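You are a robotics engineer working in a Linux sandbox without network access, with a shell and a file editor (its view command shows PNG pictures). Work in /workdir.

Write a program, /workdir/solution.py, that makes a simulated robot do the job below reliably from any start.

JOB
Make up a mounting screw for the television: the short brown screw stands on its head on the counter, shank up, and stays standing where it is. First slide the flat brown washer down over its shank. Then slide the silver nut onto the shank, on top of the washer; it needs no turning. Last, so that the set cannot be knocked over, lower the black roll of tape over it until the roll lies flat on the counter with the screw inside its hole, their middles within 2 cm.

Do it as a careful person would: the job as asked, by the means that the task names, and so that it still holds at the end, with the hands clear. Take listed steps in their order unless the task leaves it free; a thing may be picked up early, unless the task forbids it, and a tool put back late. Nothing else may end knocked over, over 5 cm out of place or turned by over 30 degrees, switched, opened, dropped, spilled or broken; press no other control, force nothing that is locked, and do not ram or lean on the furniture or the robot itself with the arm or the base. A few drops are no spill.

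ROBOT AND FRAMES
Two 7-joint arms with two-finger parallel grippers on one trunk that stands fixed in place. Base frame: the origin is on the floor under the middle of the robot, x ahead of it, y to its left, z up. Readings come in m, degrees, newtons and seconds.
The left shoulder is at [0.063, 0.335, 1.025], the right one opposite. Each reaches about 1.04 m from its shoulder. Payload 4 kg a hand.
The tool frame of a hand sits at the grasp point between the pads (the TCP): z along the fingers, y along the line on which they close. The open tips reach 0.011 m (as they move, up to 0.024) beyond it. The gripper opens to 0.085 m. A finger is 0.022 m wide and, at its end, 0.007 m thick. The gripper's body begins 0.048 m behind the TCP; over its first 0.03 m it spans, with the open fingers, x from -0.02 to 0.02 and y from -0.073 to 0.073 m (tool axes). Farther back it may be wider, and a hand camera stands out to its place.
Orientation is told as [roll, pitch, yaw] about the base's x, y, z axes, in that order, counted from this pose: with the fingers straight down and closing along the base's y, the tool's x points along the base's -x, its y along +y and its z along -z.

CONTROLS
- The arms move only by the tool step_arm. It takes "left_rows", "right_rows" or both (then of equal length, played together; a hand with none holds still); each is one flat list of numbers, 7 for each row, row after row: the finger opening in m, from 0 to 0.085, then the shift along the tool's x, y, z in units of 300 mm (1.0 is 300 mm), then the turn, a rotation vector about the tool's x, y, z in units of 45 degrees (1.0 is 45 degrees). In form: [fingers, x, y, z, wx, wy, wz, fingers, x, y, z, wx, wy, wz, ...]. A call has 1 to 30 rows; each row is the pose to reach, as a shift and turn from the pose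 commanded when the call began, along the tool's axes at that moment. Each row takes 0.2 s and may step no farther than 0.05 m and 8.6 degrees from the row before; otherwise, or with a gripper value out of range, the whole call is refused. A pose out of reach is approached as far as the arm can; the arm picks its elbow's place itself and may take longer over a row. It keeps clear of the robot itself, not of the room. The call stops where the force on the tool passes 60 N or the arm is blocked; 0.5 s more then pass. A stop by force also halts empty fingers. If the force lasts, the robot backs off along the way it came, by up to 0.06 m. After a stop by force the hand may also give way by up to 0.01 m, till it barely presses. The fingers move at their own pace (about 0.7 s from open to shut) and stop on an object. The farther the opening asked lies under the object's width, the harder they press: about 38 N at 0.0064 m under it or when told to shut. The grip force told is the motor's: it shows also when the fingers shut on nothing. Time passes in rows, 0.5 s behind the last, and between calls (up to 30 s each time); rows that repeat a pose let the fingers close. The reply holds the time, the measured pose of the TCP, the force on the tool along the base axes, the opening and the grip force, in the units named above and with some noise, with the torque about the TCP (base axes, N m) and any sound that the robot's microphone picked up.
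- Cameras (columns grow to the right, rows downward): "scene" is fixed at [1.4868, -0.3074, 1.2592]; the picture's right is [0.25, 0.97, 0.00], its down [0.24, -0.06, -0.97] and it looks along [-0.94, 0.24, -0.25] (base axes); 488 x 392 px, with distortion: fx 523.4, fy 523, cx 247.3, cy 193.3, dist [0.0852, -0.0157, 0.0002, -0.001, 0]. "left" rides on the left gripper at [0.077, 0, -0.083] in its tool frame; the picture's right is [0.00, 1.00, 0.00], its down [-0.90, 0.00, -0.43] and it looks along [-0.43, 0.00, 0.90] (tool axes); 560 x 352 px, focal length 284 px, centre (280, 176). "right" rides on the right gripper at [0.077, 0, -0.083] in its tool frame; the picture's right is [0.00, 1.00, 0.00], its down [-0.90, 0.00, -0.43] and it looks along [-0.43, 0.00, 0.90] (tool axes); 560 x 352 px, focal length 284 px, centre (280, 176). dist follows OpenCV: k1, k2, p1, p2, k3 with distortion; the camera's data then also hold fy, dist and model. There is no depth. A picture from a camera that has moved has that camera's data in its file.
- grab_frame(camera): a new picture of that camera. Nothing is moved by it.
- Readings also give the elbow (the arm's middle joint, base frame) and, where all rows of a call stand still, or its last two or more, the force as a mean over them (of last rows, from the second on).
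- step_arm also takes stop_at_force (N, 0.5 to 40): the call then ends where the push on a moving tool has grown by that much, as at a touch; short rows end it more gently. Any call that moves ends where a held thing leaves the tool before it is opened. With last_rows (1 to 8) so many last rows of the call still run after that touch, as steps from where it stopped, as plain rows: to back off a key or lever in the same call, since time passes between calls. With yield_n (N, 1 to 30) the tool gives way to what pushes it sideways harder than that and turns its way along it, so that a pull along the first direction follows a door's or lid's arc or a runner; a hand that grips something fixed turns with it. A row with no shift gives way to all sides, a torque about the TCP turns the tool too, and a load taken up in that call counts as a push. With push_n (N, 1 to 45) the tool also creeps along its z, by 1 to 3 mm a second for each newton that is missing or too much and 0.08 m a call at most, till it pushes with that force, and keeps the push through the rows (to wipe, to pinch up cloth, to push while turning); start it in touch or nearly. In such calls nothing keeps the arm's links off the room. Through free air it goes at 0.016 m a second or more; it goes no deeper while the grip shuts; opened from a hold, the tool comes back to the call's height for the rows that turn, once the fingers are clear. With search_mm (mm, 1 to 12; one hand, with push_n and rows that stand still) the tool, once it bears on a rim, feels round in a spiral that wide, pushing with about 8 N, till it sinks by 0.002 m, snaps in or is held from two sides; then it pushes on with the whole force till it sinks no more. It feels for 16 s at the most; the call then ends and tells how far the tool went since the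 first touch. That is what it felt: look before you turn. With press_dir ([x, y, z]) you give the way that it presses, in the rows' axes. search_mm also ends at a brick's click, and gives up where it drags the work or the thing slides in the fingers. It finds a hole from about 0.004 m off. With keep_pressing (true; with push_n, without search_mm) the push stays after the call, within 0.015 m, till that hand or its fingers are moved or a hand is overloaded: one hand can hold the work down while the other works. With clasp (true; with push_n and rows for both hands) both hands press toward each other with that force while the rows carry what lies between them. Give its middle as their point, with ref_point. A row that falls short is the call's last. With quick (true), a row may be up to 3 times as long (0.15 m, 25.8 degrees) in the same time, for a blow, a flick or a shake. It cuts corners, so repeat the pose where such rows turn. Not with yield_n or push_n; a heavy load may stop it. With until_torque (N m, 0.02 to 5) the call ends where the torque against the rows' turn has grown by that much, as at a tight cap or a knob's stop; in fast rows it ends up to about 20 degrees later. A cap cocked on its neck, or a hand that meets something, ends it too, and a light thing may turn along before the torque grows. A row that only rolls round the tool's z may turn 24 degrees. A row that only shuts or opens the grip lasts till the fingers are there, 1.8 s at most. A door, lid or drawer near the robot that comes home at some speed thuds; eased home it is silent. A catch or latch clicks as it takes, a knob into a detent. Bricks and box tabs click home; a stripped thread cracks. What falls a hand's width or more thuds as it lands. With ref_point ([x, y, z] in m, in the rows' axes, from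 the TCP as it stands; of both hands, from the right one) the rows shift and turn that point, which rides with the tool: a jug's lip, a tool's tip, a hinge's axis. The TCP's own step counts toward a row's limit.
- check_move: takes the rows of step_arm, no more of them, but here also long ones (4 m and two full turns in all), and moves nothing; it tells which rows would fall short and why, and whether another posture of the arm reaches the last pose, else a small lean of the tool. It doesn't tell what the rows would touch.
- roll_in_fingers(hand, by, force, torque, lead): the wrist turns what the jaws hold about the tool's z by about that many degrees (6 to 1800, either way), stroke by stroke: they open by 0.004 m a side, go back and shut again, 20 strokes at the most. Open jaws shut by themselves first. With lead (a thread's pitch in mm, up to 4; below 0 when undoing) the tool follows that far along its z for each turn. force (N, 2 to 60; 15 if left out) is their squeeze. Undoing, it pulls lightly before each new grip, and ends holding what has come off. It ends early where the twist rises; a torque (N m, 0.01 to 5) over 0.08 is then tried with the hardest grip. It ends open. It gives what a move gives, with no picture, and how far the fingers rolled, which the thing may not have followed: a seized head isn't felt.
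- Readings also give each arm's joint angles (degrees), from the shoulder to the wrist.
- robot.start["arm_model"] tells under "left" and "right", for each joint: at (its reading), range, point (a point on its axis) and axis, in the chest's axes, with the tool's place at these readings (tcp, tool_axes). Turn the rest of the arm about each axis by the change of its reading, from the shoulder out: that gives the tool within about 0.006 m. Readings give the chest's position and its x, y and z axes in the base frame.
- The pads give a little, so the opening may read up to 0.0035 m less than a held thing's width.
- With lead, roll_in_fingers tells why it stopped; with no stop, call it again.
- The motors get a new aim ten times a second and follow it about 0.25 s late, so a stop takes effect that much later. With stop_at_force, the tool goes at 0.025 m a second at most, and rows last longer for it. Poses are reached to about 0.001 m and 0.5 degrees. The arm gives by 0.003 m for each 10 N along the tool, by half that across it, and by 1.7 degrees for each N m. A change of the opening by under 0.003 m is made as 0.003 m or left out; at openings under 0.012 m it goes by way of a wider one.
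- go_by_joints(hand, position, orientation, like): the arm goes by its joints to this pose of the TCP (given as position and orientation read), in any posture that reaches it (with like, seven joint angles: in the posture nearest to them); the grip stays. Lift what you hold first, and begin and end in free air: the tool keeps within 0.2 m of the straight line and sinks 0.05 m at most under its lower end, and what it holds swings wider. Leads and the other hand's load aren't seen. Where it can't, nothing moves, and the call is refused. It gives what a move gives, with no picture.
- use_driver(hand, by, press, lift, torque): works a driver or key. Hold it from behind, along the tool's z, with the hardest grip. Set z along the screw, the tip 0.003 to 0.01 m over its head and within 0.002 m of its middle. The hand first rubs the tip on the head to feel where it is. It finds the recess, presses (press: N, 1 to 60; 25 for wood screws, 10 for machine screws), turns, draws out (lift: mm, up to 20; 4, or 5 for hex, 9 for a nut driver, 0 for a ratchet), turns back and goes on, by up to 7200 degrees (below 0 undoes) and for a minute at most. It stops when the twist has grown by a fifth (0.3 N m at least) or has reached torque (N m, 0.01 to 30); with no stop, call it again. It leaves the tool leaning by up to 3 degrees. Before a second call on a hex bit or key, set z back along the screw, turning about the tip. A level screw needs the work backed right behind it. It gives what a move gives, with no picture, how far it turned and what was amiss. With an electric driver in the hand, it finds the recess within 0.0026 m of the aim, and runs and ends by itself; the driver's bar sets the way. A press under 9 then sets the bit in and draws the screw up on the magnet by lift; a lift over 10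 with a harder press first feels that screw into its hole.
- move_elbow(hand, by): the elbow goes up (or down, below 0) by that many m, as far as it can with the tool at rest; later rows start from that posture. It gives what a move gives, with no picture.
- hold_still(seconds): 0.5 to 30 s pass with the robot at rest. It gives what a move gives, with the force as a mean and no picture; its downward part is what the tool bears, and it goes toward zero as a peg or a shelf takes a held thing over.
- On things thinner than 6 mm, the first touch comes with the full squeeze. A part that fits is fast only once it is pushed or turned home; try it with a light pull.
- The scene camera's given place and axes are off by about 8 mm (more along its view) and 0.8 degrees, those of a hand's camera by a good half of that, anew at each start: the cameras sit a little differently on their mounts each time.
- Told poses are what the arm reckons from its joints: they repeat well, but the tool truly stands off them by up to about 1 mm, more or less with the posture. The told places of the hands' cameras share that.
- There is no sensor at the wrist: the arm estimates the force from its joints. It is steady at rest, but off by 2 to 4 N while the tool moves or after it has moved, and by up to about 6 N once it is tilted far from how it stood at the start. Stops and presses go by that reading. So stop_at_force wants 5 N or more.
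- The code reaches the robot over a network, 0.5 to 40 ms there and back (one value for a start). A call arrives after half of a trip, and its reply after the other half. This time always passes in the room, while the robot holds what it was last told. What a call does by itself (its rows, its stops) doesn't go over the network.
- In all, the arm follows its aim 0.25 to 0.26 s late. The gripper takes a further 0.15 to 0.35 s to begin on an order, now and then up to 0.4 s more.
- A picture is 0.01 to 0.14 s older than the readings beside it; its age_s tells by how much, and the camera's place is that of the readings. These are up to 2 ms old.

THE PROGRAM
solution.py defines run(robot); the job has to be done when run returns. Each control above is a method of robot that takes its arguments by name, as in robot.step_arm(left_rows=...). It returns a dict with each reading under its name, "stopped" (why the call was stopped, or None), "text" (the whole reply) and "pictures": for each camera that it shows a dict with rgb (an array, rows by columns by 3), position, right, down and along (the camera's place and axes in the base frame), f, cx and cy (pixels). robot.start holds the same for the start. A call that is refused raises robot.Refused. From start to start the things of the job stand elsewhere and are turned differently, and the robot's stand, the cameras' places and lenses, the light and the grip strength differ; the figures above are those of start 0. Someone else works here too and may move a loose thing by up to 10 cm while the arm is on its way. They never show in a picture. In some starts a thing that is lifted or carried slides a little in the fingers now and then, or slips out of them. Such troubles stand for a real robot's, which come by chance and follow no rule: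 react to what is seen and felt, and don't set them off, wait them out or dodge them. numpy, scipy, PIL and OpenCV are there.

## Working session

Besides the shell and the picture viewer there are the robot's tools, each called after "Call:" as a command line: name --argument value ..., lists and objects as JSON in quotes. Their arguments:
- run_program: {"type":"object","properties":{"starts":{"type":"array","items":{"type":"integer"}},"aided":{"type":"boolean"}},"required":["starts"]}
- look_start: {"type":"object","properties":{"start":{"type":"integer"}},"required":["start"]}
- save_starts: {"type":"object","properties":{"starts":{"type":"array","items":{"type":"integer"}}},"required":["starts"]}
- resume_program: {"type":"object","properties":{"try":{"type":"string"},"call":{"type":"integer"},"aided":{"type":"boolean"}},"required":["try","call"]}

Start 0 reads:
t: 0.0
left_position: [0.3313, 0.1782, 1.1968]
left_orientation: [0.0, 0.0, 0.0]
left_wrist_force: [0.0, 0.0, 0.0]
left_moment: [0.0, 0.0, 0.0]
left_width: 0.0853
left_grasp_force: 0.1
left_joint angles: [32.0, 0.2, 3.1, 78.6, 0.0, 101.1, 151.0]
left_elbow: [0.0649, 0.3329, 1.4459]
right_position: [0.3439, -0.1524, 1.1645]
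right_orientation: [0.0, 0.0, 0.0]
right_wrist_force: [0.0, 0.0, 0.0]
right_moment: [0.0, 0.0, 0.0]
right_width: 0.0853
right_grasp_force: 0.1
right_joint angles: [11.0, 3.9, -22.7, 81.1, 1.5, 95.3, 146.5]
right_elbow: [0.0871, -0.331, 1.4449]
chest position: [-0.0001, 0.0, 1.0247]
chest axes: [[1.0, 0.0, 0.0], [0.0, 1.0, 0.0], [0.0, 0.0, 1.0]]
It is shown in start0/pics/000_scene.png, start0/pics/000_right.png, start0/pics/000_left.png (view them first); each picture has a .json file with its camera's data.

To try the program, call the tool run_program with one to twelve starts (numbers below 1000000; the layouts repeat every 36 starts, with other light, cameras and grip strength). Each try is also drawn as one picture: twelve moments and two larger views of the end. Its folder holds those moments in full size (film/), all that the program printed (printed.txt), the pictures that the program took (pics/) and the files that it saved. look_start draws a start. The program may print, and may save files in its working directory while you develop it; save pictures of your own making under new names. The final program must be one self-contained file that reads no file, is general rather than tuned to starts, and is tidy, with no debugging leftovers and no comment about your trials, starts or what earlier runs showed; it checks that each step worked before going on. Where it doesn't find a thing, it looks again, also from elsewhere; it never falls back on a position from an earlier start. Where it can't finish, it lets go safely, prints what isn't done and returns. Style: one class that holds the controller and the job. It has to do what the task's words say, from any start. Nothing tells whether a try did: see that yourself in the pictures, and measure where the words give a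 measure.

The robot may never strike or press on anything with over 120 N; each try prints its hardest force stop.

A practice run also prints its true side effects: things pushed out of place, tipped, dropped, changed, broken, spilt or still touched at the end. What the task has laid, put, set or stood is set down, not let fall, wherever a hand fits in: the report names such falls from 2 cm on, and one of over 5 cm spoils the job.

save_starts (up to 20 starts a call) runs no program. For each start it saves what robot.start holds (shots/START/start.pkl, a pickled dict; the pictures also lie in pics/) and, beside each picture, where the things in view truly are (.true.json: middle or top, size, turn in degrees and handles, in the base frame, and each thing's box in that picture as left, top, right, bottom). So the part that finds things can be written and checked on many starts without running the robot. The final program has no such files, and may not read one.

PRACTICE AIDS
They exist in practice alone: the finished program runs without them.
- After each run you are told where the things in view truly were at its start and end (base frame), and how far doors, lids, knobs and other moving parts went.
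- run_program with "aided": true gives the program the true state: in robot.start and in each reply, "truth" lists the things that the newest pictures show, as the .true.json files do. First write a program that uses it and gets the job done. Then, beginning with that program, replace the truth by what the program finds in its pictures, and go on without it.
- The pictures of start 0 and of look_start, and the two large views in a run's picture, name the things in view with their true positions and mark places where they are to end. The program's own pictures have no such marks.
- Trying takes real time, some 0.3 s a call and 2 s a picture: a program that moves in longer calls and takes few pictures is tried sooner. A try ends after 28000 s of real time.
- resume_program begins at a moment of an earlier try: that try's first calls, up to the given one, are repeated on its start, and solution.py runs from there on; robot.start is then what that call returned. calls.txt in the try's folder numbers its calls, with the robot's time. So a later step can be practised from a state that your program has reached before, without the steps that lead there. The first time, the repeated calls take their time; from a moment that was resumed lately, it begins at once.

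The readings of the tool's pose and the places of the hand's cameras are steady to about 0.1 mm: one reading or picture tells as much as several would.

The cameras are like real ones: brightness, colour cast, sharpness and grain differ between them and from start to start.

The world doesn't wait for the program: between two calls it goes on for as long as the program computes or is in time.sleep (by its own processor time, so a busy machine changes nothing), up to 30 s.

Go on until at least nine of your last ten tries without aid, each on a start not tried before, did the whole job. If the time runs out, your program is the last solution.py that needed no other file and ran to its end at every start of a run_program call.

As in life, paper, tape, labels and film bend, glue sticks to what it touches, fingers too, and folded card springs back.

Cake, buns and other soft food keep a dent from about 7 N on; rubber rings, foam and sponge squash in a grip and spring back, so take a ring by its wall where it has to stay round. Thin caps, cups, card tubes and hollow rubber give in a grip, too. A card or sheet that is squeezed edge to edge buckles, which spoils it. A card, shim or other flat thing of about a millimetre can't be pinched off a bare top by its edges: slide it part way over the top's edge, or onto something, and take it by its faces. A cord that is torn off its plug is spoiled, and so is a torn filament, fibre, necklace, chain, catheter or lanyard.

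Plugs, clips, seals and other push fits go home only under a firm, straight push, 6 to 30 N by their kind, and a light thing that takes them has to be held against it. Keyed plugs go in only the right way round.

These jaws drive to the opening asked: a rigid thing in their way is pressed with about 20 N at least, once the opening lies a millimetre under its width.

```bash
cd /workdir; ls -laR . | head -50; cat start0/pics/*.json; nproc; free -g; python3 -c "import cv2, numpy, scipy; print(cv2.__version__, numpy.__version__, scipy.__version__)"; python3 --version
```

```text
.:
total 16
drwxr-xr-x  4 agent agent 4096 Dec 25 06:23 .
drwxr-xr-x 22 root  root  4096 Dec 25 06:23 ..
drwxr-xr-x  2 agent agent 4096 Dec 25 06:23 pics
drwxr-xr-x  3 agent agent 4096 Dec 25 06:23 start0

./pics:
total 8
drwxr-xr-x 2 agent agent 4096 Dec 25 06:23 .
drwxr-xr-x 4 agent agent 4096 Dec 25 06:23 ..

./start0:
total 12
drwxr-xr-x 3 agent agent 4096 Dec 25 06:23 .
drwxr-xr-x 4 agent agent 4096 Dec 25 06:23 ..
drwxr-xr-x 2 agent agent 4096 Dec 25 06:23 pics

./start0/pics:
total 768
drwxr-xr-x 2 agent agent   4096 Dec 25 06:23 .
drwxr-xr-x 3 agent agent   4096 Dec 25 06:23 ..
-rw-r--r-- 1 agent agent    197 Jan  1  1970 000_left.json
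-rw-r--r-- 1 agent agent 243735 Jan  1  1970 000_left.png
-rw-r--r-- 1 agent agent    195 Jan  1  1970 000_right.json
-rw-r--r-- 1 agent agent 286666 Jan  1  1970 000_right.png
-rw-r--r-- 1 agent agent    275 Jan  1  1970 000_scene.json
-rw-r--r-- 1 agent agent 232642 Jan  1  1970 000_scene.png
{"position": [0.2545, 0.1784, 1.2793], "right": [0.0012, 1.0, -0.0021], "down": [0.9028, -0.0002, 0.4301], "along": [0.4301, -0.0024, -0.9028], "f": 284.3, "cx": 280.0, "cy": 176.0, "age_s": 0.051}{"position": [0.2669, -0.1525, 1.2468], "right": [0.0009, 1.0, -0.0021], "down": [0.903, 0.0001, 0.4297], "along": [0.4297, -0.0023, -0.903], "f": 284.3, "cx": 280.0, "cy": 176.0, "age_s": 0.031}{"position": [1.4868, -0.3074, 1.2592], "right": [0.2493, 0.9684, 0.0], "down": [0.2402, -0.0618, -0.9687], "along": [-0.9382, 0.2415, -0.2481], "f": 523.4, "cx": 247.3, "cy": 193.3, "fy": 523.0, "dist": [0.0852, -0.0157, 0.0002, -0.001, 0], "model": "radial", "age_s": 0.12}2
               total        used        free      shared  buff/cache   available
Mem:               3           0           3           0           0           3
Swap:              0           0           0
4.12.0 2.3.5 1.16.1
Python 3.13.15
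```

View /workdir/start0/pics/000_scene.png

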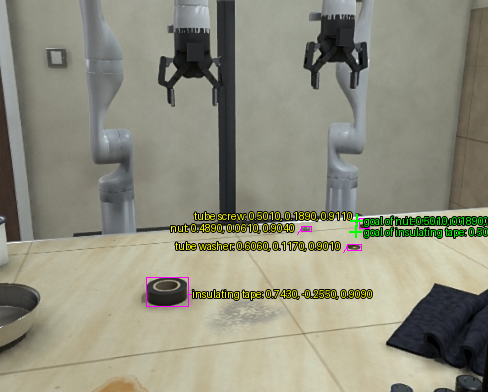

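View /workdir/start0/pics/000_right.png

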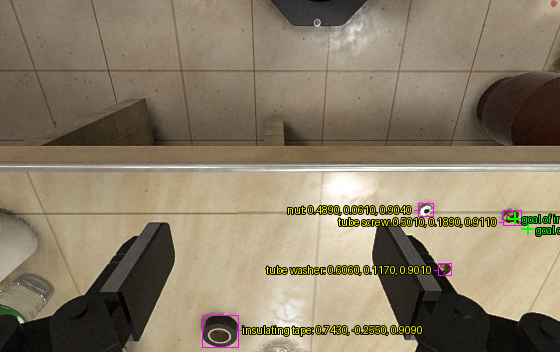

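View /workdir/start0/pics/000_left.png

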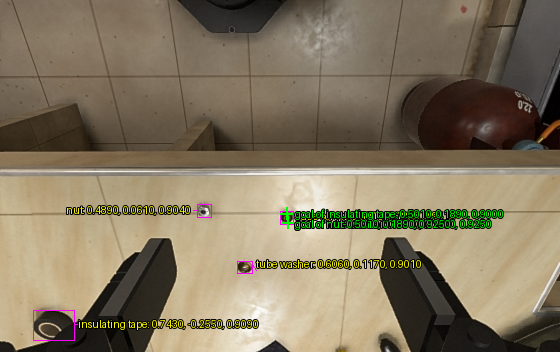

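Call:
save_starts --starts '[0,1,2,3,4,5,6,7,8,9,10,11,12,13,14,15,16,17,18,19]'

```text
shots/0: start.pkl, pics/000_scene.true.json, pics/000_right.true.json, pics/000_left.true.json
shots/1: start.pkl, pics/000_scene.true.json, pics/000_right.true.json, pics/000_left.true.json
shots/2: start.pkl, pics/000_scene.true.json, pics/000_right.true.json, pics/000_left.true.json
shots/3: start.pkl, pics/000_scene.true.json, pics/000_right.true.json, pics/000_left.true.json
shots/4: start.pkl, pics/000_scene.true.json, pics/000_right.true.json, pics/000_left.true.json
shots/5: start.pkl, pics/000_scene.true.json, pics/000_right.true.json, pics/000_left.true.json
shots/6: start.pkl, pics/000_scene.true.json, pics/000_right.true.json, pics/000_left.true.json
shots/7: start.pkl, pics/000_scene.true.json, pics/000_right.true.json, pics/000_left.true.json
shots/8: start.pkl, pics/000_scene.true.json, pics/000_right.true.json, pics/000_left.true.json
shots/9: start.pkl, pics/000_scene.true.json, pics/000_right.true.json, pics/000_left.true.json
shots/10: start.pkl, pics/000_scene.true.json, pics/000_right.true.json, pics/000_left.true.json
shots/11: start.pkl, pics/000_scene.true.json, pics/000_right.true.json, pics/000_left.true.json
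shots/12: start.pkl, pics/000_scene.true.json, pics/000_right.true.json, pics/000_left.true.json
shots/13: start.pkl, pics/000_scene.true.json, pics/000_right.true.json, pics/000_left.true.json
shots/14: start.pkl, pics/000_scene.true.json, pics/000_right.true.json, pics/000_left.true.json
shots/15: start.pkl, pics/000_scene.true.json, pics/000_right.true.json, pics/000_left.true.json
shots/16: start.pkl, pics/000_scene.true.json, pics/000_right.true.json, pics/000_left.true.json
shots/17: start.pkl, pics/000_scene.true.json, pics/000_right.true.json, pics/000_left.true.json
shots/18: start.pkl, pics/000_scene.true.json, pics/000_right.true.json, pics/000_left.true.json
shots/19: start.pkl, pics/000_scene.true.json, pics/000_right.true.json, pics/000_left.true.json
```

```bash
cd /workdir; ls -R shots/0; cat shots/0/pics/*.true.json; python3 -c "
import pickle
s=pickle.load(open('shots/0/start.pkl','rb'))
for k,v in s.items():
    if k=='pictures':
        for c,p in v.items(): print(c,{a:(b.shape if hasattr(b,'shape') and a=='rgb' else b) for a,b in p.items()})
    else: print(k,repr(v))
"
```

```text
shots/0:
pics
start.pkl

shots/0/pics:
000_left.json
000_left.png
000_left.true.json
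000_right.json
000_right.png
000_right.true.json
000_scene.json
000_scene.png
000_scene.true.json
{"time_s": 0.0, "things": [{"name": "tube washer", "centre": [0.606, 0.117, 0.901], "size": [0.026, 0.026, 0.003], "yaw": 55.0, "tilt": 0, "foot_top_z": [0.9, 0.903], "box": [237, 261, 252, 273]}, {"name": "tube screw", "centre": [0.501, 0.189, 0.911], "size": [0.021, 0.021, 0.022], "yaw": -90.0, "tilt": 0, "foot_top_z": [0.9, 0.922], "box": [280, 211, 293, 224]}, {"name": "nut", "centre": [0.489, 0.061, 0.904], "size": [0.019, 0.016, 0.008], "yaw": 131.0, "tilt": 0, "foot_top_z": [0.9, 0.908], "box": [197, 204, 211, 217]}, {"name": "insulating tape", "centre": [0.743, -0.255, 0.909], "size": [0.062, 0.062, 0.019], "yaw": -43.0, "tilt": 0, "foot_top_z": [0.9, 0.919], "box": [33, 310, 74, 340]}, {"name": "counter front strip", "top": [0.56, 0.075, 0.9], "size": [1.16, 0.25], "yaw": -90.0}]}{"time_s": 0.0, "things": [{"name": "tube washer", "centre": [0.606, 0.117, 0.901], "size": [0.026, 0.026, 0.003], "yaw": 55.0, "tilt": 0, "foot_top_z": [0.9, 0.903], "box": [438, 263, 451, 275]}, {"name": "tube screw", "centre": [0.501, 0.189, 0.911], "size": [0.021, 0.021, 0.022], "yaw": -90.0, "tilt": 0, "foot_top_z": [0.9, 0.922], "box": [503, 210, 521, 225]}, {"name": "nut", "centre": [0.489, 0.061, 0.904], "size": [0.019, 0.016, 0.008], "yaw": 131.0, "tilt": 0, "foot_top_z": [0.9, 0.908], "box": [418, 203, 433, 216]}, {"name": "insulating tape", "centre": [0.743, -0.255, 0.909], "size": [0.062, 0.062, 0.019], "yaw": -43.0, "tilt": 0, "foot_top_z": [0.9, 0.919], "box": [202, 315, 238, 347]}, {"name": "counter front strip", "top": [0.56, 0.075, 0.9], "size": [1.16, 0.25], "yaw": -90.0}]}{"time_s": 0.0, "things": [{"name": "tube washer", "centre": [0.606, 0.117, 0.901], "size": [0.026, 0.026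, 0.003], "yaw": 55.0, "tilt": 0, "foot_top_z": [0.9, 0.903], "box": [347, 244, 361, 250]}, {"name": "tube screw", "centre": [0.501, 0.189, 0.911], "size": [0.021, 0.021, 0.022], "yaw": -90.0, "tilt": 0, "foot_top_z": [0.9, 0.922], "box": [359, 218, 369, 228]}, {"name": "nut", "centre": [0.489, 0.061, 0.904], "size": [0.019, 0.016, 0.008], "yaw": 131.0, "tilt": 0, "foot_top_z": [0.9, 0.908], "box": [301, 226, 311, 231]}, {"name": "insulating tape", "centre": [0.743, -0.255, 0.909], "size": [0.062, 0.062, 0.019], "yaw": -43.0, "tilt": 0, "foot_top_z": [0.9, 0.919], "box": [146, 277, 188, 306]}, {"name": "counter front strip", "top": [0.56, 0.075, 0.9], "size": [1.16, 0.25], "yaw": -90.0}]}stopped None
text 't: 0.0\nleft_position: [0.3313, 0.1782, 1.1968]\nleft_orientation: [0.0, 0.0, 0.0]\nleft_wrist_force: [0.0, 0.0, 0.0]\nleft_moment: [0.0, 0.0, 0.0]\nleft_width: 0.0853\nleft_grasp_force: 0.1\nleft_joint angles: [32.0, 0.2, 3.1, 78.6, 0.0, 101.1, 151.0]\nleft_elbow: [0.0649, 0.3329, 1.4459]\nright_position: [0.3439, -0.1524, 1.1645]\nright_orientation: [0.0, 0.0, 0.0]\nright_wrist_force: [0.0, 0.0, 0.0]\nright_moment: [0.0, 0.0, 0.0]\nright_width: 0.0853\nright_grasp_force: 0.1\nright_joint angles: [11.0, 3.9, -22.7, 81.1, 1.5, 95.3, 146.5]\nright_elbow: [0.0871, -0.331, 1.4449]\nchest position: [-0.0001, 0.0, 1.0247]\nchest axes: [[1.0, 0.0, 0.0], [0.0, 1.0, 0.0], [0.0, 0.0, 1.0]]'
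t 0.0
left_position [0.3313, 0.1782, 1.1968]
left_orientation [0.0, 0.0, 0.0]
left_wrist_force [0.0, 0.0, 0.0]
left_moment [0.0, 0.0, 0.0]
left_width 0.0853
left_grasp_force 0.1
left_joint angles [32.0, 0.2, 3.1, 78.6, 0.0, 101.1, 151.0]
left_elbow [0.0649, 0.3329, 1.4459]
right_position [0.3439, -0.1524, 1.1645]
right_orientation [0.0, 0.0, 0.0]
right_wrist_force [0.0, 0.0, 0.0]
right_moment [0.0, 0.0, 0.0]
right_width 0.0853
right_grasp_force 0.1
right_joint angles [11.0, 3.9, -22.7, 81.1, 1.5, 95.3, 146.5]
right_elbow [0.0871, -0.331, 1.4449]
chest position [-0.0001, 0.0, 1.0247]
chest axes [[1.0, 0.0, 0.0], [0.0, 1.0, 0.0], [0.0, 0.0, 1.0]]
scene {'position': array([ 1.4868, -0.3074,  1.2592]), 'right': array([0.2493, 0.9684, 0.    ]), 'down': array([ 0.2402, -0.0618, -0.9687]), 'along': array([-0.9382,  0.2415, -0.2481]), 'f': 523.4, 'cx': 247.3, 'cy': 193.3, 'fy': 523.0, 'dist': array([ 0.0852, -0.0157,  0.0002, -0.001 ,  0.    ]), 'model': 'radial', 'age_s': 0.12, 'rgb': (392, 488, 3)}
right {'position': array([ 0.2669, -0.1525,  1.2468]), 'right': array([ 9.0e-04,  1.0e+00, -2.1e-03]), 'down': array([9.030e-01, 1.000e-04, 4.297e-01]), 'along': array([ 0.4297, -0.0023, -0.903 ]), 'f': 284.3, 'cx': 280.0, 'cy': 176.0, 'age_s': 0.031, 'rgb': (352, 560, 3)}
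left {'position': array([0.2545, 0.1784, 1.2793]), 'right': array([ 0.0012,  1.    , -0.0021]), 'down': array([ 9.028e-01, -2.000e-04,  4.301e-01]), 'along': array([ 0.4301, -0.0024, -0.9028]), 'f': 284.3, 'cx': 280.0, 'cy': 176.0, 'age_s': 0.051, 'rgb': (352, 560, 3)}
arm_model {'left': {'at': [32.04, 0.24, 3.08, 78.64, -0.03, 101.12, 151.04], 'range': [[-175.0, 175.0], [-126.0, 126.0], [-175.0, 175.0], [2.0, 145.0], [-175.0, 175.0], [-117.0, 117.0], [-175.0, 175.0]], 'point': [[0.06, 0.33, -0.1284], [0.0629, 0.3346, 0.0], [0.067, 0.3395, 0.2104], [0.0646, 0.3335, 0.4208], [0.2405, 0.2289, 0.461], [0.3313, 0.1784, 0.4814], [0.3312, 0.1782, 0.314]], 'axis': [[0.0, 0.0, -1.0], [0.5305, 0.8477, 0.0], [0.0035, -0.0022, 1.0], [0.4841, 0.875, 0.0002], [0.8585, -0.475, 0.193], [0.4842, 0.875, -0.0003], [0.0, -0.0003, -1.0]], 'slides': [False, False, False, False, False, False, False], 'tcp': [0.3312, 0.1782, 0.1719], 'tool_axes': [[-1.0, 0.0, 0.0], [0.0, 1.0, -0.0003], [0.0, -0.0003, -1.0]]}, 'right': {'at': [11.0, 3.87, -22.67, 81.11, 1.5, 95.34, 146.54], 'range': [[-175.0, 175.0], [-126.0, 126.0], [-175.0, 175.0], [2.0, 145.0], [-175.0, 175.0], [-117.0, 117.0], [-175.0, 175.0]], 'point': [[0.06, -0.33, -0.1284], [0.061, -0.3353, 0.0], [0.0762, -0.3388, 0.2099], [0.0866, -0.3308, 0.42], [0.2562, -0.211, 0.4394], [0.344, -0.1527, 0.4493], [0.3439, -0.1526, 0.2818]], 'axis': [[0.0, 0.0, 1.0], [-0.1908, 0.9816, 0.0], [-0.0663, -0.0129, -0.9977], [-0.5535, 0.8324, 0.026], [-0.8305, -0.5493, -0.0926], [-0.5517, 0.8341, -0.0001], [0.0003, 0.0003, 1.0]], 'slides': [False, False, False, False, False, False, False], 'tcp': [0.3439, -0.1526, 0.1398], 'tool_axes': [[-1.0, -0.0004, 0.0003], [-0.0004, 1.0, -0.0003], [-0.0003, -0.0003, -1.0]]}}
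```

Call:
save_starts --starts '[20,21,22,23,24,25,26,27,28,29,30,31,32,33,34,35]'

```text
shots/20: start.pkl, pics/000_scene.true.json, pics/000_right.true.json, pics/000_left.true.json
shots/21: start.pkl, pics/000_scene.true.json, pics/000_right.true.json, pics/000_left.true.json
shots/22: start.pkl, pics/000_scene.true.json, pics/000_right.true.json, pics/000_left.true.json
shots/23: start.pkl, pics/000_scene.true.json, pics/000_right.true.json, pics/000_left.true.json
shots/24: start.pkl, pics/000_scene.true.json, pics/000_right.true.json, pics/000_left.true.json
shots/25: start.pkl, pics/000_scene.true.json, pics/000_right.true.json, pics/000_left.true.json
shots/26: start.pkl, pics/000_scene.true.json, pics/000_right.true.json, pics/000_left.true.json
shots/27: start.pkl, pics/000_scene.true.json, pics/000_right.true.json, pics/000_left.true.json
shots/28: start.pkl, pics/000_scene.true.json, pics/000_right.true.json, pics/000_left.true.json
shots/29: start.pkl, pics/000_scene.true.json, pics/000_right.true.json, pics/000_left.true.json
shots/30: start.pkl, pics/000_scene.true.json, pics/000_right.true.json, pics/000_left.true.json
shots/31: start.pkl, pics/000_scene.true.json, pics/000_right.true.json, pics/000_left.true.json
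shots/32: start.pkl, pics/000_scene.true.json, pics/000_right.true.json, pics/000_left.true.json
shots/33: start.pkl, pics/000_scene.true.json, pics/000_right.true.json, pics/000_left.true.json
shots/34: start.pkl, pics/000_scene.true.json, pics/000_right.true.json, pics/000_left.true.json
shots/35: start.pkl, pics/000_scene.true.json, pics/000_right.true.json, pics/000_left.true.json
```

```bash
cd /workdir; cat > summ.py <<'E'
import json,pickle,glob,sys
import numpy as np
for i in sorted(int(p.split('/')[1]) for p in glob.glob('shots/*')):
    s=pickle.load(open(f'shots/{i}/start.pkl','rb'))
    th={}
    for c in ['scene','left','right']:
        for t in json.load(open(f'shots/{i}/pics/000_{c}.true.json'))['things']:
            th.setdefault(t['name'],t).setdefault('in','');th[t['name']]['in']+=c[0]
    print(i,'L',s['left_position'],s['left_orientation'],'R',s['right_position'],s['right_orientation'],'cam',s['pictures']['scene']['position'],s['pictures']['scene']['rgb'].shape, s['pictures']['left']['rgb'].shape, s['pictures']['left']['f'])
    for n,t in sorted(th.items()):
        print('    ',n,t.get('centre',t.get('top')),t['size'],t['yaw'],t['in'])
E
python3 summ.py
```

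```text
0 L [0.3313, 0.1782, 1.1968] [0.0, 0.0, 0.0] R [0.3439, -0.1524, 1.1645] [0.0, 0.0, 0.0] cam [ 1.4868 -0.3074  1.2592] (392, 488, 3) (352, 560, 3) 284.3
     counter front strip [0.56, 0.075, 0.9] [1.16, 0.25] -90.0 slr
     insulating tape [0.743, -0.255, 0.909] [0.062, 0.062, 0.019] -43.0 slr
     nut [0.489, 0.061, 0.904] [0.019, 0.016, 0.008] 131.0 slr
     tube screw [0.501, 0.189, 0.911] [0.021, 0.021, 0.022] -90.0 slr
     tube washer [0.606, 0.117, 0.901] [0.026, 0.026, 0.003] 55.0 slr
1 L [0.3962, 0.2336, 1.1244] [0.0, 0.0, 0.0] R [0.3517, -0.134, 1.176] [0.0, 0.0, 0.0] cam [ 1.2695 -0.5644  1.4063] (392, 488, 3) (352, 560, 3) 284.3
     counter front strip [0.51, 0.025, 0.9] [1.16, 0.25] -90.0 slr
     insulating tape [0.651, -0.06, 0.909] [0.062, 0.062, 0.019] 27.0 slr
     nut [0.596, 0.047, 0.904] [0.019, 0.016, 0.008] 19.0 slr
     tube screw [0.451, 0.166, 0.911] [0.021, 0.021, 0.022] -90.0 slr
     tube washer [0.457, -0.006, 0.901] [0.026, 0.026, 0.003] 59.0 slr
2 L [0.3905, 0.2435, 1.1359] [0.1, -0.1, 0.0] R [0.4242, -0.1779, 1.1171] [0.0, 0.0, -0.2] cam [0.7681 0.9818 1.417 ] (392, 488, 3) (352, 560, 3) 284.3
     counter front strip [0.51, 0.025, 0.9] [1.16, 0.25] -90.0 slr
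     insulating tape [0.807, -0.236, 0.909] [0.062, 0.062, 0.019] -132.0 slr
     nut [0.444, -0.028, 0.904] [0.019, 0.016, 0.008] -172.0 slr
     tube screw [0.481, 0.197, 0.911] [0.021, 0.021, 0.022] -90.0 slr
     tube washer [0.411, 0.263, 0.901] [0.026, 0.026, 0.003] 173.0 slr
3 L [0.5404, 0.0581, 1.1036] [-0.1, 0.0, 0.0] R [0.3484, -0.3, 1.2076] [0.1, 0.0, 0.0] cam [ 1.0489 -1.3029  1.2709] (392, 488, 3) (352, 560, 3) 284.3Traceback (most recent call last):
  File "/workdir/summ.py", line 11, in <module>
    print('    ',n,t.get('centre',t.get('top')),t['size'],t['yaw'],t['in'])
                                                ~^^^^^^^^
KeyError: 'size'
```

```bash
cd /workdir; cat > summ.py <<'E'
import json,pickle,glob,sys
import numpy as np
for i in sorted(int(p.split('/')[1]) for p in glob.glob('shots/*')):
    s=pickle.load(open(f'shots/{i}/start.pkl','rb'))
    th={}
    for c in ['scene','left','right']:
        for t in json.load(open(f'shots/{i}/pics/000_{c}.true.json'))['things']:
            th.setdefault(t['name'],t).setdefault('in','');th[t['name']]['in']+=c[0]
    print(i,'L',s['left_position'],'R',s['right_position'],'cam',s['pictures']['scene']['position'].round(2))
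    o=''
    for n,t in sorted(th.items()):
        c=t.get('centre',t.get('top'))
        if 'size' not in t: o+=str(t); continue
        o+=f" {n.split()[-1]} {c} {t['in']}"
        if i==0 or t['size'] not in ([1.16,0.25],[0.062, 0.062, 0.019],[0.019, 0.016, 0.008],[0.021, 0.021, 0.022],[0.026, 0.026, 0.003]): o+=str(t['size'])
    print('   ',o)
E
python3 summ.py
```

```text
0 L [0.3313, 0.1782, 1.1968] R [0.3439, -0.1524, 1.1645] cam [ 1.49 -0.31  1.26]
     strip [0.56, 0.075, 0.9] slr[1.16, 0.25] tape [0.743, -0.255, 0.909] slr[0.062, 0.062, 0.019] nut [0.489, 0.061, 0.904] slr[0.019, 0.016, 0.008] screw [0.501, 0.189, 0.911] slr[0.021, 0.021, 0.022] washer [0.606, 0.117, 0.901] slr[0.026, 0.026, 0.003]
1 L [0.3962, 0.2336, 1.1244] R [0.3517, -0.134, 1.176] cam [ 1.27 -0.56  1.41]
     strip [0.51, 0.025, 0.9] slr tape [0.651, -0.06, 0.909] slr nut [0.596, 0.047, 0.904] slr screw [0.451, 0.166, 0.911] slr washer [0.457, -0.006, 0.901] slr
2 L [0.3905, 0.2435, 1.1359] R [0.4242, -0.1779, 1.1171] cam [0.77 0.98 1.42]
     strip [0.51, 0.025, 0.9] slr tape [0.807, -0.236, 0.909] slr nut [0.444, -0.028, 0.904] slr screw [0.481, 0.197, 0.911] slr washer [0.411, 0.263, 0.901] slr
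3 L [0.5404, 0.0581, 1.1036] R [0.3484, -0.3, 1.2076] cam [ 1.05 -1.3   1.27]
    {'name': 'black rag', 'centre': [0.904, 0.053, 0.91], 'corners': [[1.063, 0.06, 0.901], [0.88, 0.172, 0.906], [0.748, 0.068, 0.903], [0.897, -0.096, 0.903]], 'top_z': 0.936, 'own_corners': [[0.748, 0.068, 0.903], [0.897, -0.096, 0.903], [1.063, 0.06, 0.901], [0.903, 0.104, 0.908]], 'lies_open': 0.6, 'box': [364, 196, 492, 235], 'in': 'slr'} strip [0.51, -0.025, 0.9] slr screwdriver [0.876, 0.23, 0.913] slr[0.206, 0.025, 0.025] screwdriver [0.827, 0.337, 0.912] slr[0.214, 0.034, 0.029] tape [0.744, -0.365, 0.909] slr lid [0.59, -0.655, 1.11] slr[0.032, 0.032, 0.013] nut [0.584, -0.184, 0.904] slr screw [0.523, -0.134, 0.911] slr washer [0.475, 0.081, 0.901] slr
4 L [0.369, 0.0728, 1.1759] R [0.3805, -0.2583, 1.1241] cam [0.98 0.92 1.31]
     strip [0.51, 0.025, 0.9] slr mug [0.47, -0.605, 0.94] slr[0.118, 0.086, 0.08] tape [0.723, -0.358, 0.909] slr lid [0.59, -0.605, 1.11] slr[0.032, 0.032, 0.013] nut [0.521, 0.092, 0.904] slr screw [0.439, 0.056, 0.911] slr washer [0.433, -0.05, 0.901] slr bottle [0.59, -0.605, 1.006] slr[0.064, 0.064, 0.213]
5 L [0.4574, 0.0487, 1.1871] R [0.41, -0.4069, 1.1191] cam [0.14 0.98 1.23]
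     strip [0.46, -0.025, 0.9] slr screwdriver [0.826, 0.23, 0.913] slr[0.206, 0.025, 0.025] mug [0.42, -0.655, 0.94] slr[0.118, 0.086, 0.08] tape [0.672, -0.377, 0.909] slr lid [0.428, -0.805, 1.037] slr[0.098, 0.098, 0.037] lid [0.54, -0.655, 1.11] slr[0.032, 0.032, 0.013] nut [0.42, -0.305, 0.904] slr dish [0.7, -0.6, 0.921] slr[0.15, 0.146, 0.042] kettle [0.445, -0.805, 1.012] slr[0.232, 0.199, 0.224] screw [0.415, -0.045, 0.911] slr washer [0.525, 0.129, 0.901] slr bottle [0.54, -0.655, 1.006] slr[0.064, 0.064, 0.213]
6 L [0.4244, 0.1761, 1.1562] R [0.4385, -0.1388, 1.1296] cam [ 1.15 -0.74  1.44]
     strip [0.51, 0.025, 0.9] slr tape [0.872, -0.122, 0.909] slr nut [0.398, -0.343, 0.904] slr screw [0.421, 0.176, 0.911] slr washer [0.596, 0.294, 0.901] slr
7 L [0.3663, 0.0835, 1.18] R [0.3879, -0.2477, 1.152] cam [0.73 0.94 1.41]
     strip [0.51, -0.025, 0.9] slr tape [0.823, -0.313, 0.909] slr nut [0.598, -0.124, 0.904] slr screw [0.505, -0.042, 0.911] slr washer [0.409, -0.074, 0.901] slr
8 L [0.3264, 0.5554, 1.1646] R [0.3463, -0.1467, 1.1789] cam [ 0.37 -0.9   1.47]
     strip [0.46, 0.075, 0.9] slr tape [0.713, -0.236, 0.909] slr nut [0.367, -0.145, 0.904] slr screw [0.531, -0.06, 0.911] slr washer [0.563, 0.309, 0.901] slr
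9 L [0.4128, 0.2021, 1.1011] R [0.3623, -0.1015, 1.1713] cam [ 1.18 -0.69  1.38]
     strip [0.51, 0.075, 0.9] slr tape [0.843, -0.217, 0.909] slr nut [0.431, -0.017, 0.904] slr screw [0.505, 0.119, 0.911] slr washer [0.45, 0.367, 0.901] slr
10 L [0.3341, 0.173, 1.2016] R [0.424, -0.1796, 1.1399] cam [ 1.4  -0.41  1.3 ]
     strip [0.46, 0.025, 0.9] slr tape [0.726, -0.098, 0.909] slr nut [0.436, -0.147, 0.904] slr screw [0.432, 0.156, 0.911] slr washer [0.459, 0.238, 0.901] slr
11 L [0.3553, 0.1234, 1.1767] R [0.4008, -0.2263, 1.128] cam [0.79 0.97 1.27]
     strip [0.51, -0.025, 0.9] slr tape [0.752, -0.176, 0.909] slr nut [0.477, -0.28, 0.904] slr screw [0.453, -0.04, 0.911] slr washer [0.525, 0.219, 0.901] slr
12 L [0.4049, 0.2171, 1.1522] R [0.3376, -0.1669, 1.2045] cam [0.85 0.96 1.29]
     strip [0.56, -0.025, 0.9] slr tape [0.694, -0.111, 0.909] slr nut [0.479, -0.198, 0.904] slr screw [0.652, 0.144, 0.911] slr washer [0.671, 0.264, 0.901] slr
13 L [0.3582, 0.115, 1.1705] R [0.3446, -0.1507, 1.2024] cam [ 0.65 -1.    1.29]
     strip [0.51, 0.025, 0.9] slr tape [0.723, -0.12, 0.909] slr nut [0.468, -0.357, 0.904] slr screw [0.524, 0.238, 0.911] slr washer [0.588, 0.073, 0.901] slr
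14 L [0.4222, 0.1818, 1.1558] R [0.399, -0.2286, 1.1838] cam [ 1.22 -0.78  1.44]
     strip [0.56, -0.025, 0.9] slr tape [0.856, -0.177, 0.909] slr nut [0.586, -0.16, 0.904] slr screw [0.552, 0.014, 0.911] slr washer [0.523, 0.126, 0.901] slr
15 L [0.4053, 0.2159, 1.1267] R [0.4464, -0.1094, 1.1226] cam [ 0.74 -0.06  2.08]
     strip [0.51, 0.075, 0.9] slr tape [0.643, -0.105, 0.909] slr nut [0.529, -0.128, 0.904] slr screw [0.535, 0.264, 0.911] slr washer [0.607, 0.196, 0.901] slr
16 L [0.4589, 0.0331, 1.1565] R [0.3696, -0.2735, 1.1358] cam [ 0.6  -0.99  1.33]
     strip [0.51, 0.025, 0.9] slr mug [0.47, -0.605, 0.94] slr[0.118, 0.086, 0.08] tape [0.844, -0.104, 0.909] slr lid [0.59, -0.605, 1.11] slr[0.032, 0.032, 0.013] nut [0.386, -0.222, 0.904] slr screw [0.448, -0.218, 0.911] slr washer [0.532, -0.092, 0.901] slr bottle [0.59, -0.605, 1.006] slr[0.064, 0.064, 0.213]
17 L [0.4529, 0.0767, 1.1258] R [0.3505, -0.2978, 1.1671] cam [ 1.21 -1.16  1.43]
     strip [0.56, 0.025, 0.9] slr mug [0.52, -0.605, 0.94] slr[0.118, 0.086, 0.08] tape [0.869, -0.272, 0.909] slr lid [0.64, -0.605, 1.11] slr[0.032, 0.032, 0.013] nut [0.429, -0.173, 0.904] slr screw [0.516, -0.208, 0.911] slr washer [0.572, -0.096, 0.901] slr
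18 L [0.5397, 0.0609, 1.0777] R [0.367, -0.2772, 1.156] cam [ 0.18 -0.99  1.32]
    {'name': 'black rag', 'centre': [0.904, 0.053, 0.91], 'corners': [[1.063, 0.06, 0.901], [0.88, 0.172, 0.906], [0.748, 0.068, 0.903], [0.897, -0.096, 0.903]], 'top_z': 0.936, 'own_corners': [[0.748, 0.068, 0.903], [0.897, -0.096, 0.903], [1.063, 0.06, 0.901], [0.903, 0.104, 0.908]], 'lies_open': 0.6, 'box': [291, 180, 398, 220], 'in': 'slr'} strip [0.51, -0.025, 0.9] slr screwdriver [0.876, 0.23, 0.913] slr[0.206, 0.025, 0.025] screwdriver [0.827, 0.337, 0.912] slr[0.214, 0.034, 0.029] tape [0.817, -0.308, 0.909] slr lid [0.59, -0.655, 1.11] slr[0.032, 0.032, 0.013] nut [0.605, -0.361, 0.904] slr screw [0.569, -0.259, 0.911] slr washer [0.633, 0.027, 0.901] slr
19 L [0.3589, 0.1132, 1.1928] R [0.4238, -0.1771, 1.1387] cam [ 0.71 -0.94  1.27]
     strip [0.51, 0.075, 0.9] slr mug [0.47, -0.555, 0.94] slr[0.118, 0.086, 0.08] tape [0.66, -0.228, 0.909] slr lid [0.59, -0.555, 1.11] slr[0.032, 0.032, 0.013] nut [0.511, -0.077, 0.904] slr screw [0.537, -0.036, 0.911] slr washer [0.443, 0.282, 0.901] slr bottle [0.59, -0.555, 1.006] slr[0.064, 0.064, 0.213]
20 L [0.4383, 0.139, 1.0786] R [0.4303, -0.1616, 1.0782] cam [ 1.07 -0.82  1.39]
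     strip [0.51, 0.025, 0.9] slr screwdriver [0.876, 0.28, 0.913] slr[0.206, 0.025, 0.025] screwdriver [0.827, 0.387, 0.912] slr[0.214, 0.034, 0.029] tape [0.853, -0.298, 0.909] slr nut [0.428, -0.343, 0.904] slr screw [0.49, 0.222, 0.911] slr washer [0.424, 0.304, 0.901] slr
21 L [0.2941, 0.5846, 1.1399] R [0.3533, -0.129, 1.1768] cam [ 1.05 -0.78  1.45]
     strip [0.56, 0.075, 0.9] slr tape [0.884, -0.245, 0.909] slr nut [0.676, -0.022, 0.904] slr screw [0.471, 0.155, 0.911] slr washer [0.667, 0.28, 0.901] slr
22 L [0.3712, 0.0611, 1.1624] R [0.42, -0.3433, 1.142] cam [ 1.02 -0.82  1.48]
     strip [0.56, 0.025, 0.9] slr mug [0.52, -0.605, 0.94] slr[0.118, 0.086, 0.08] tape [0.783, -0.177, 0.909] slr lid [0.64, -0.605, 1.11] slr[0.032, 0.032, 0.013] nut [0.671, -0.195, 0.904] slr screw [0.614, -0.185, 0.911] slr washer [0.496, -0.082, 0.901] slr bottle [0.64, -0.605, 1.006] slr[0.064, 0.064, 0.213]
23 L [0.5412, 0.0531, 1.0776] R [0.3311, -0.3193, 1.2049] cam [ 0.96 -0.81  1.46]
    {'name': 'black rag', 'centre': [0.854, 0.103, 0.91], 'corners': [[1.013, 0.11, 0.901], [0.83, 0.222, 0.906], [0.698, 0.118, 0.903], [0.847, -0.045, 0.903]], 'top_z': 0.936, 'own_corners': [[0.698, 0.118, 0.903], [0.847, -0.045, 0.903], [1.013, 0.11, 0.901], [0.853, 0.154, 0.908]], 'lies_open': 0.6, 'box': [407, 165, 500, 243], 'in': 'slr'} strip [0.46, 0.025, 0.9] slr screwdriver [0.826, 0.28, 0.913] slr[0.206, 0.025, 0.025] mug [0.42, -0.605, 0.94] slr[0.118, 0.086, 0.08] screwdriver [0.777, 0.387, 0.912] slr[0.214, 0.034, 0.029] tape [0.662, -0.37, 0.909] slr lid [0.54, -0.605, 1.11] slr[0.032, 0.032, 0.013] nut [0.496, -0.255, 0.904] slr screw [0.559, -0.037, 0.911] slr washer [0.587, -0.093, 0.901] slr bottle [0.54, -0.605, 1.006] slr[0.064, 0.064, 0.213]
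24 L [0.4325, 0.1558, 1.1367] R [0.3741, -0.2681, 1.1831] cam [ 0.83 -0.99  1.33]
     strip [0.51, -0.025, 0.9] slr screwdriver [0.827, 0.337, 0.912] slr[0.214, 0.034, 0.029] tape [0.757, -0.234, 0.909] slr lid [0.59, -0.655, 1.11] slr[0.032, 0.032, 0.013] nut [0.449, -0.388, 0.904] slr screw [0.417, 0.138, 0.911] slr washer [0.541, 0.166, 0.901] slr
25 L [0.4086, 0.2118, 1.1153] R [0.4163, -0.1956, 1.1089] cam [ 1.16 -0.82  1.39]
     strip [0.51, 0.025, 0.9] slr tape [0.853, -0.173, 0.909] slr lid [0.59, -0.605, 1.11] slr[0.032, 0.032, 0.013] nut [0.523, 0.031, 0.904] slr screw [0.578, 0.171, 0.911] slr washer [0.625, 0.063, 0.901] slr
26 L [0.3487, 0.1411, 1.1915] R [0.344, -0.1529, 1.1732] cam [0.88 0.94 1.46]
     strip [0.51, 0.025, 0.9] slr tape [0.786, -0.221, 0.909] slr nut [0.545, -0.179, 0.904] slr screw [0.562, -0.027, 0.911] slr washer [0.488, 0.165, 0.901] slr
27 L [0.3467, 0.147, 1.1802] R [0.3456, -0.1478, 1.1911] cam [ 1.09 -0.81  1.41]
     strip [0.51, 0.025, 0.9] slr tape [0.821, -0.191, 0.909] slr nut [0.467, -0.234, 0.904] slr screw [0.572, 0.171, 0.911] slr washer [0.555, 0.251, 0.901] slr
28 L [0.3663, 0.0868, 1.1676] R [0.4004, -0.2252, 1.1722] cam [ 0.78 -0.98  1.23]
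     strip [0.51, 0.025, 0.9] slr tape [0.652, -0.249, 0.909] slr lid [0.59, -0.605, 1.11] slr[0.032, 0.032, 0.013] nut [0.458, -0.117, 0.904] slr screw [0.588, -0.069, 0.911] slr washer [0.496, 0.193, 0.901] slr
29 L [0.4142, 0.2003, 1.0998] R [0.3436, -0.153, 1.1787] cam [0.74 0.32 2.07]
     strip [0.51, 0.025, 0.9] slr screwdriver [0.827, 0.387, 0.912] slr[0.214, 0.034, 0.029] tape [0.844, -0.121, 0.909] slr nut [0.53, -0.249, 0.904] slr screw [0.501, 0.22, 0.911] slr washer [0.607, 0.05, 0.901] slr
30 L [0.3635, 0.0963, 1.1476] R [0.4115, -0.2049, 1.1312] cam [ 1.   -0.96  1.23]
     strip [0.51, -0.025, 0.9] slr tape [0.836, -0.204, 0.909] slr nut [0.44, -0.293, 0.904] slr screw [0.454, -0.11, 0.911] slr washer [0.56, 0.303, 0.901] slr
31 L [0.3371, 0.1671, 1.1726] R [0.326, -0.187, 1.2064] cam [0.77 1.04 1.4 ]
     strip [0.51, 0.075, 0.9] slr tape [0.727, -0.271, 0.909] slr nut [0.639, -0.241, 0.904] slr screw [0.529, 0.255, 0.911] slr washer [0.603, 0.162, 0.901] slr
32 L [0.3466, 0.1459, 1.2068] R [0.3559, -0.1226, 1.1627] cam [0.94 0.91 1.47]
     strip [0.51, 0.025, 0.9] slr tape [0.856, -0.134, 0.909] slr nut [0.43, -0.197, 0.904] slr screw [0.495, 0.133, 0.911] slr washer [0.405, 0.306, 0.901] slr
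33 L [0.5431, 0.0059, 1.0776] R [0.4119, -0.3549, 1.1369] cam [ 1.27 -1.18  1.28]
    {'name': 'black rag', 'centre': [0.904, 0.053, 0.91], 'corners': [[1.063, 0.06, 0.901], [0.88, 0.172, 0.906], [0.748, 0.068, 0.903], [0.897, -0.096, 0.903]], 'top_z': 0.936, 'own_corners': [[0.748, 0.068, 0.903], [0.897, -0.096, 0.903], [1.063, 0.06, 0.901], [0.903, 0.104, 0.908]], 'lies_open': 0.6, 'box': [385, 204, 445, 245], 'in': 'slr'} strip [0.51, -0.025, 0.9] slr screwdriver [0.876, 0.23, 0.913] slr[0.206, 0.025, 0.025] mug [0.47, -0.655, 0.94] slr[0.118, 0.086, 0.08] screwdriver [0.827, 0.337, 0.912] slr[0.214, 0.034, 0.029] tape [0.81, -0.201, 0.909] slr lid [0.59, -0.655, 1.11] slr[0.032, 0.032, 0.013] nut [0.382, -0.347, 0.904] slr screw [0.617, -0.233, 0.911] slr washer [0.384, -0.056, 0.901] slr bottle [0.59, -0.655, 1.006] slr[0.064, 0.064, 0.213]
34 L [0.3417, 0.1577, 1.1984] R [0.4331, -0.1543, 1.1149] cam [ 1.29 -0.73  1.45]
     strip [0.56, 0.025, 0.9] slr tape [0.927, -0.12, 0.909] slr nut [0.661, 0.003, 0.904] slr screw [0.553, 0.162, 0.911] slr washer [0.655, 0.059, 0.901] slr
35 L [0.4435, 0.1207, 1.0778] R [0.3989, -0.2284, 1.1787] cam [ 1.38 -0.33  1.37]
    {'name': 'black rag', 'centre': [0.854, 0.153, 0.91], 'corners': [[1.013, 0.16, 0.901], [0.83, 0.272, 0.906], [0.698, 0.168, 0.903], [0.847, 0.005, 0.903]], 'top_z': 0.936, 'own_corners': [[0.698, 0.168, 0.903], [0.847, 0.005, 0.903], [1.013, 0.16, 0.901], [0.853, 0.204, 0.908]], 'lies_open': 0.6, 'box': [309, 261, 493, 378], 'in': 'slr'} strip [0.46, 0.075, 0.9] slr screwdriver [0.826, 0.33, 0.913] slr[0.206, 0.025, 0.025] mug [0.42, -0.555, 0.94] slr[0.118, 0.086, 0.08] screwdriver [0.777, 0.437, 0.912] slr[0.214, 0.034, 0.029] tape [0.634, -0.212, 0.909] slr nut [0.566, 0.058, 0.904] slr screw [0.498, -0.093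, 0.911] slr washer [0.487, -0.019, 0.901] slr bottle [0.54, -0.555, 1.006] slr[0.064, 0.064, 0.213]
```

```bash
cd /workdir; mkdir -p view; cat > mont.py <<'E'
import cv2,numpy as np,sys
def mont(ims,cols):
    h=max(i.shape[0] for i in ims);w=max(i.shape[1] for i in ims)
    rows=(len(ims)+cols-1)//cols
    o=np.zeros((rows*h,cols*w,3),np.uint8)
    for k,i in enumerate(ims): o[k//cols*h:k//cols*h+i.shape[0],k%cols*w:k%cols*w+i.shape[1]]=i
    return o
if __name__=='__main__':
    ims=[]
    for f in sys.argv[3:]:
        i=cv2.imread(f); cv2.putText(i,'/'.join(f.split('/')[-3:]),(3,12),0,0.4,(0,255,255),1); ims.append(i)
    cv2.imwrite(sys.argv[1],mont(ims,int(sys.argv[2])))
E
python3 mont.py view/a.png 3 shots/{1,3,5,15}/pics/000_{scene,left,right}.png; python3 mont.py view/b.png 3 shots/{8,23,29,35}/pics/000_{scene,left,right}.png
```

```text
(no output)
```

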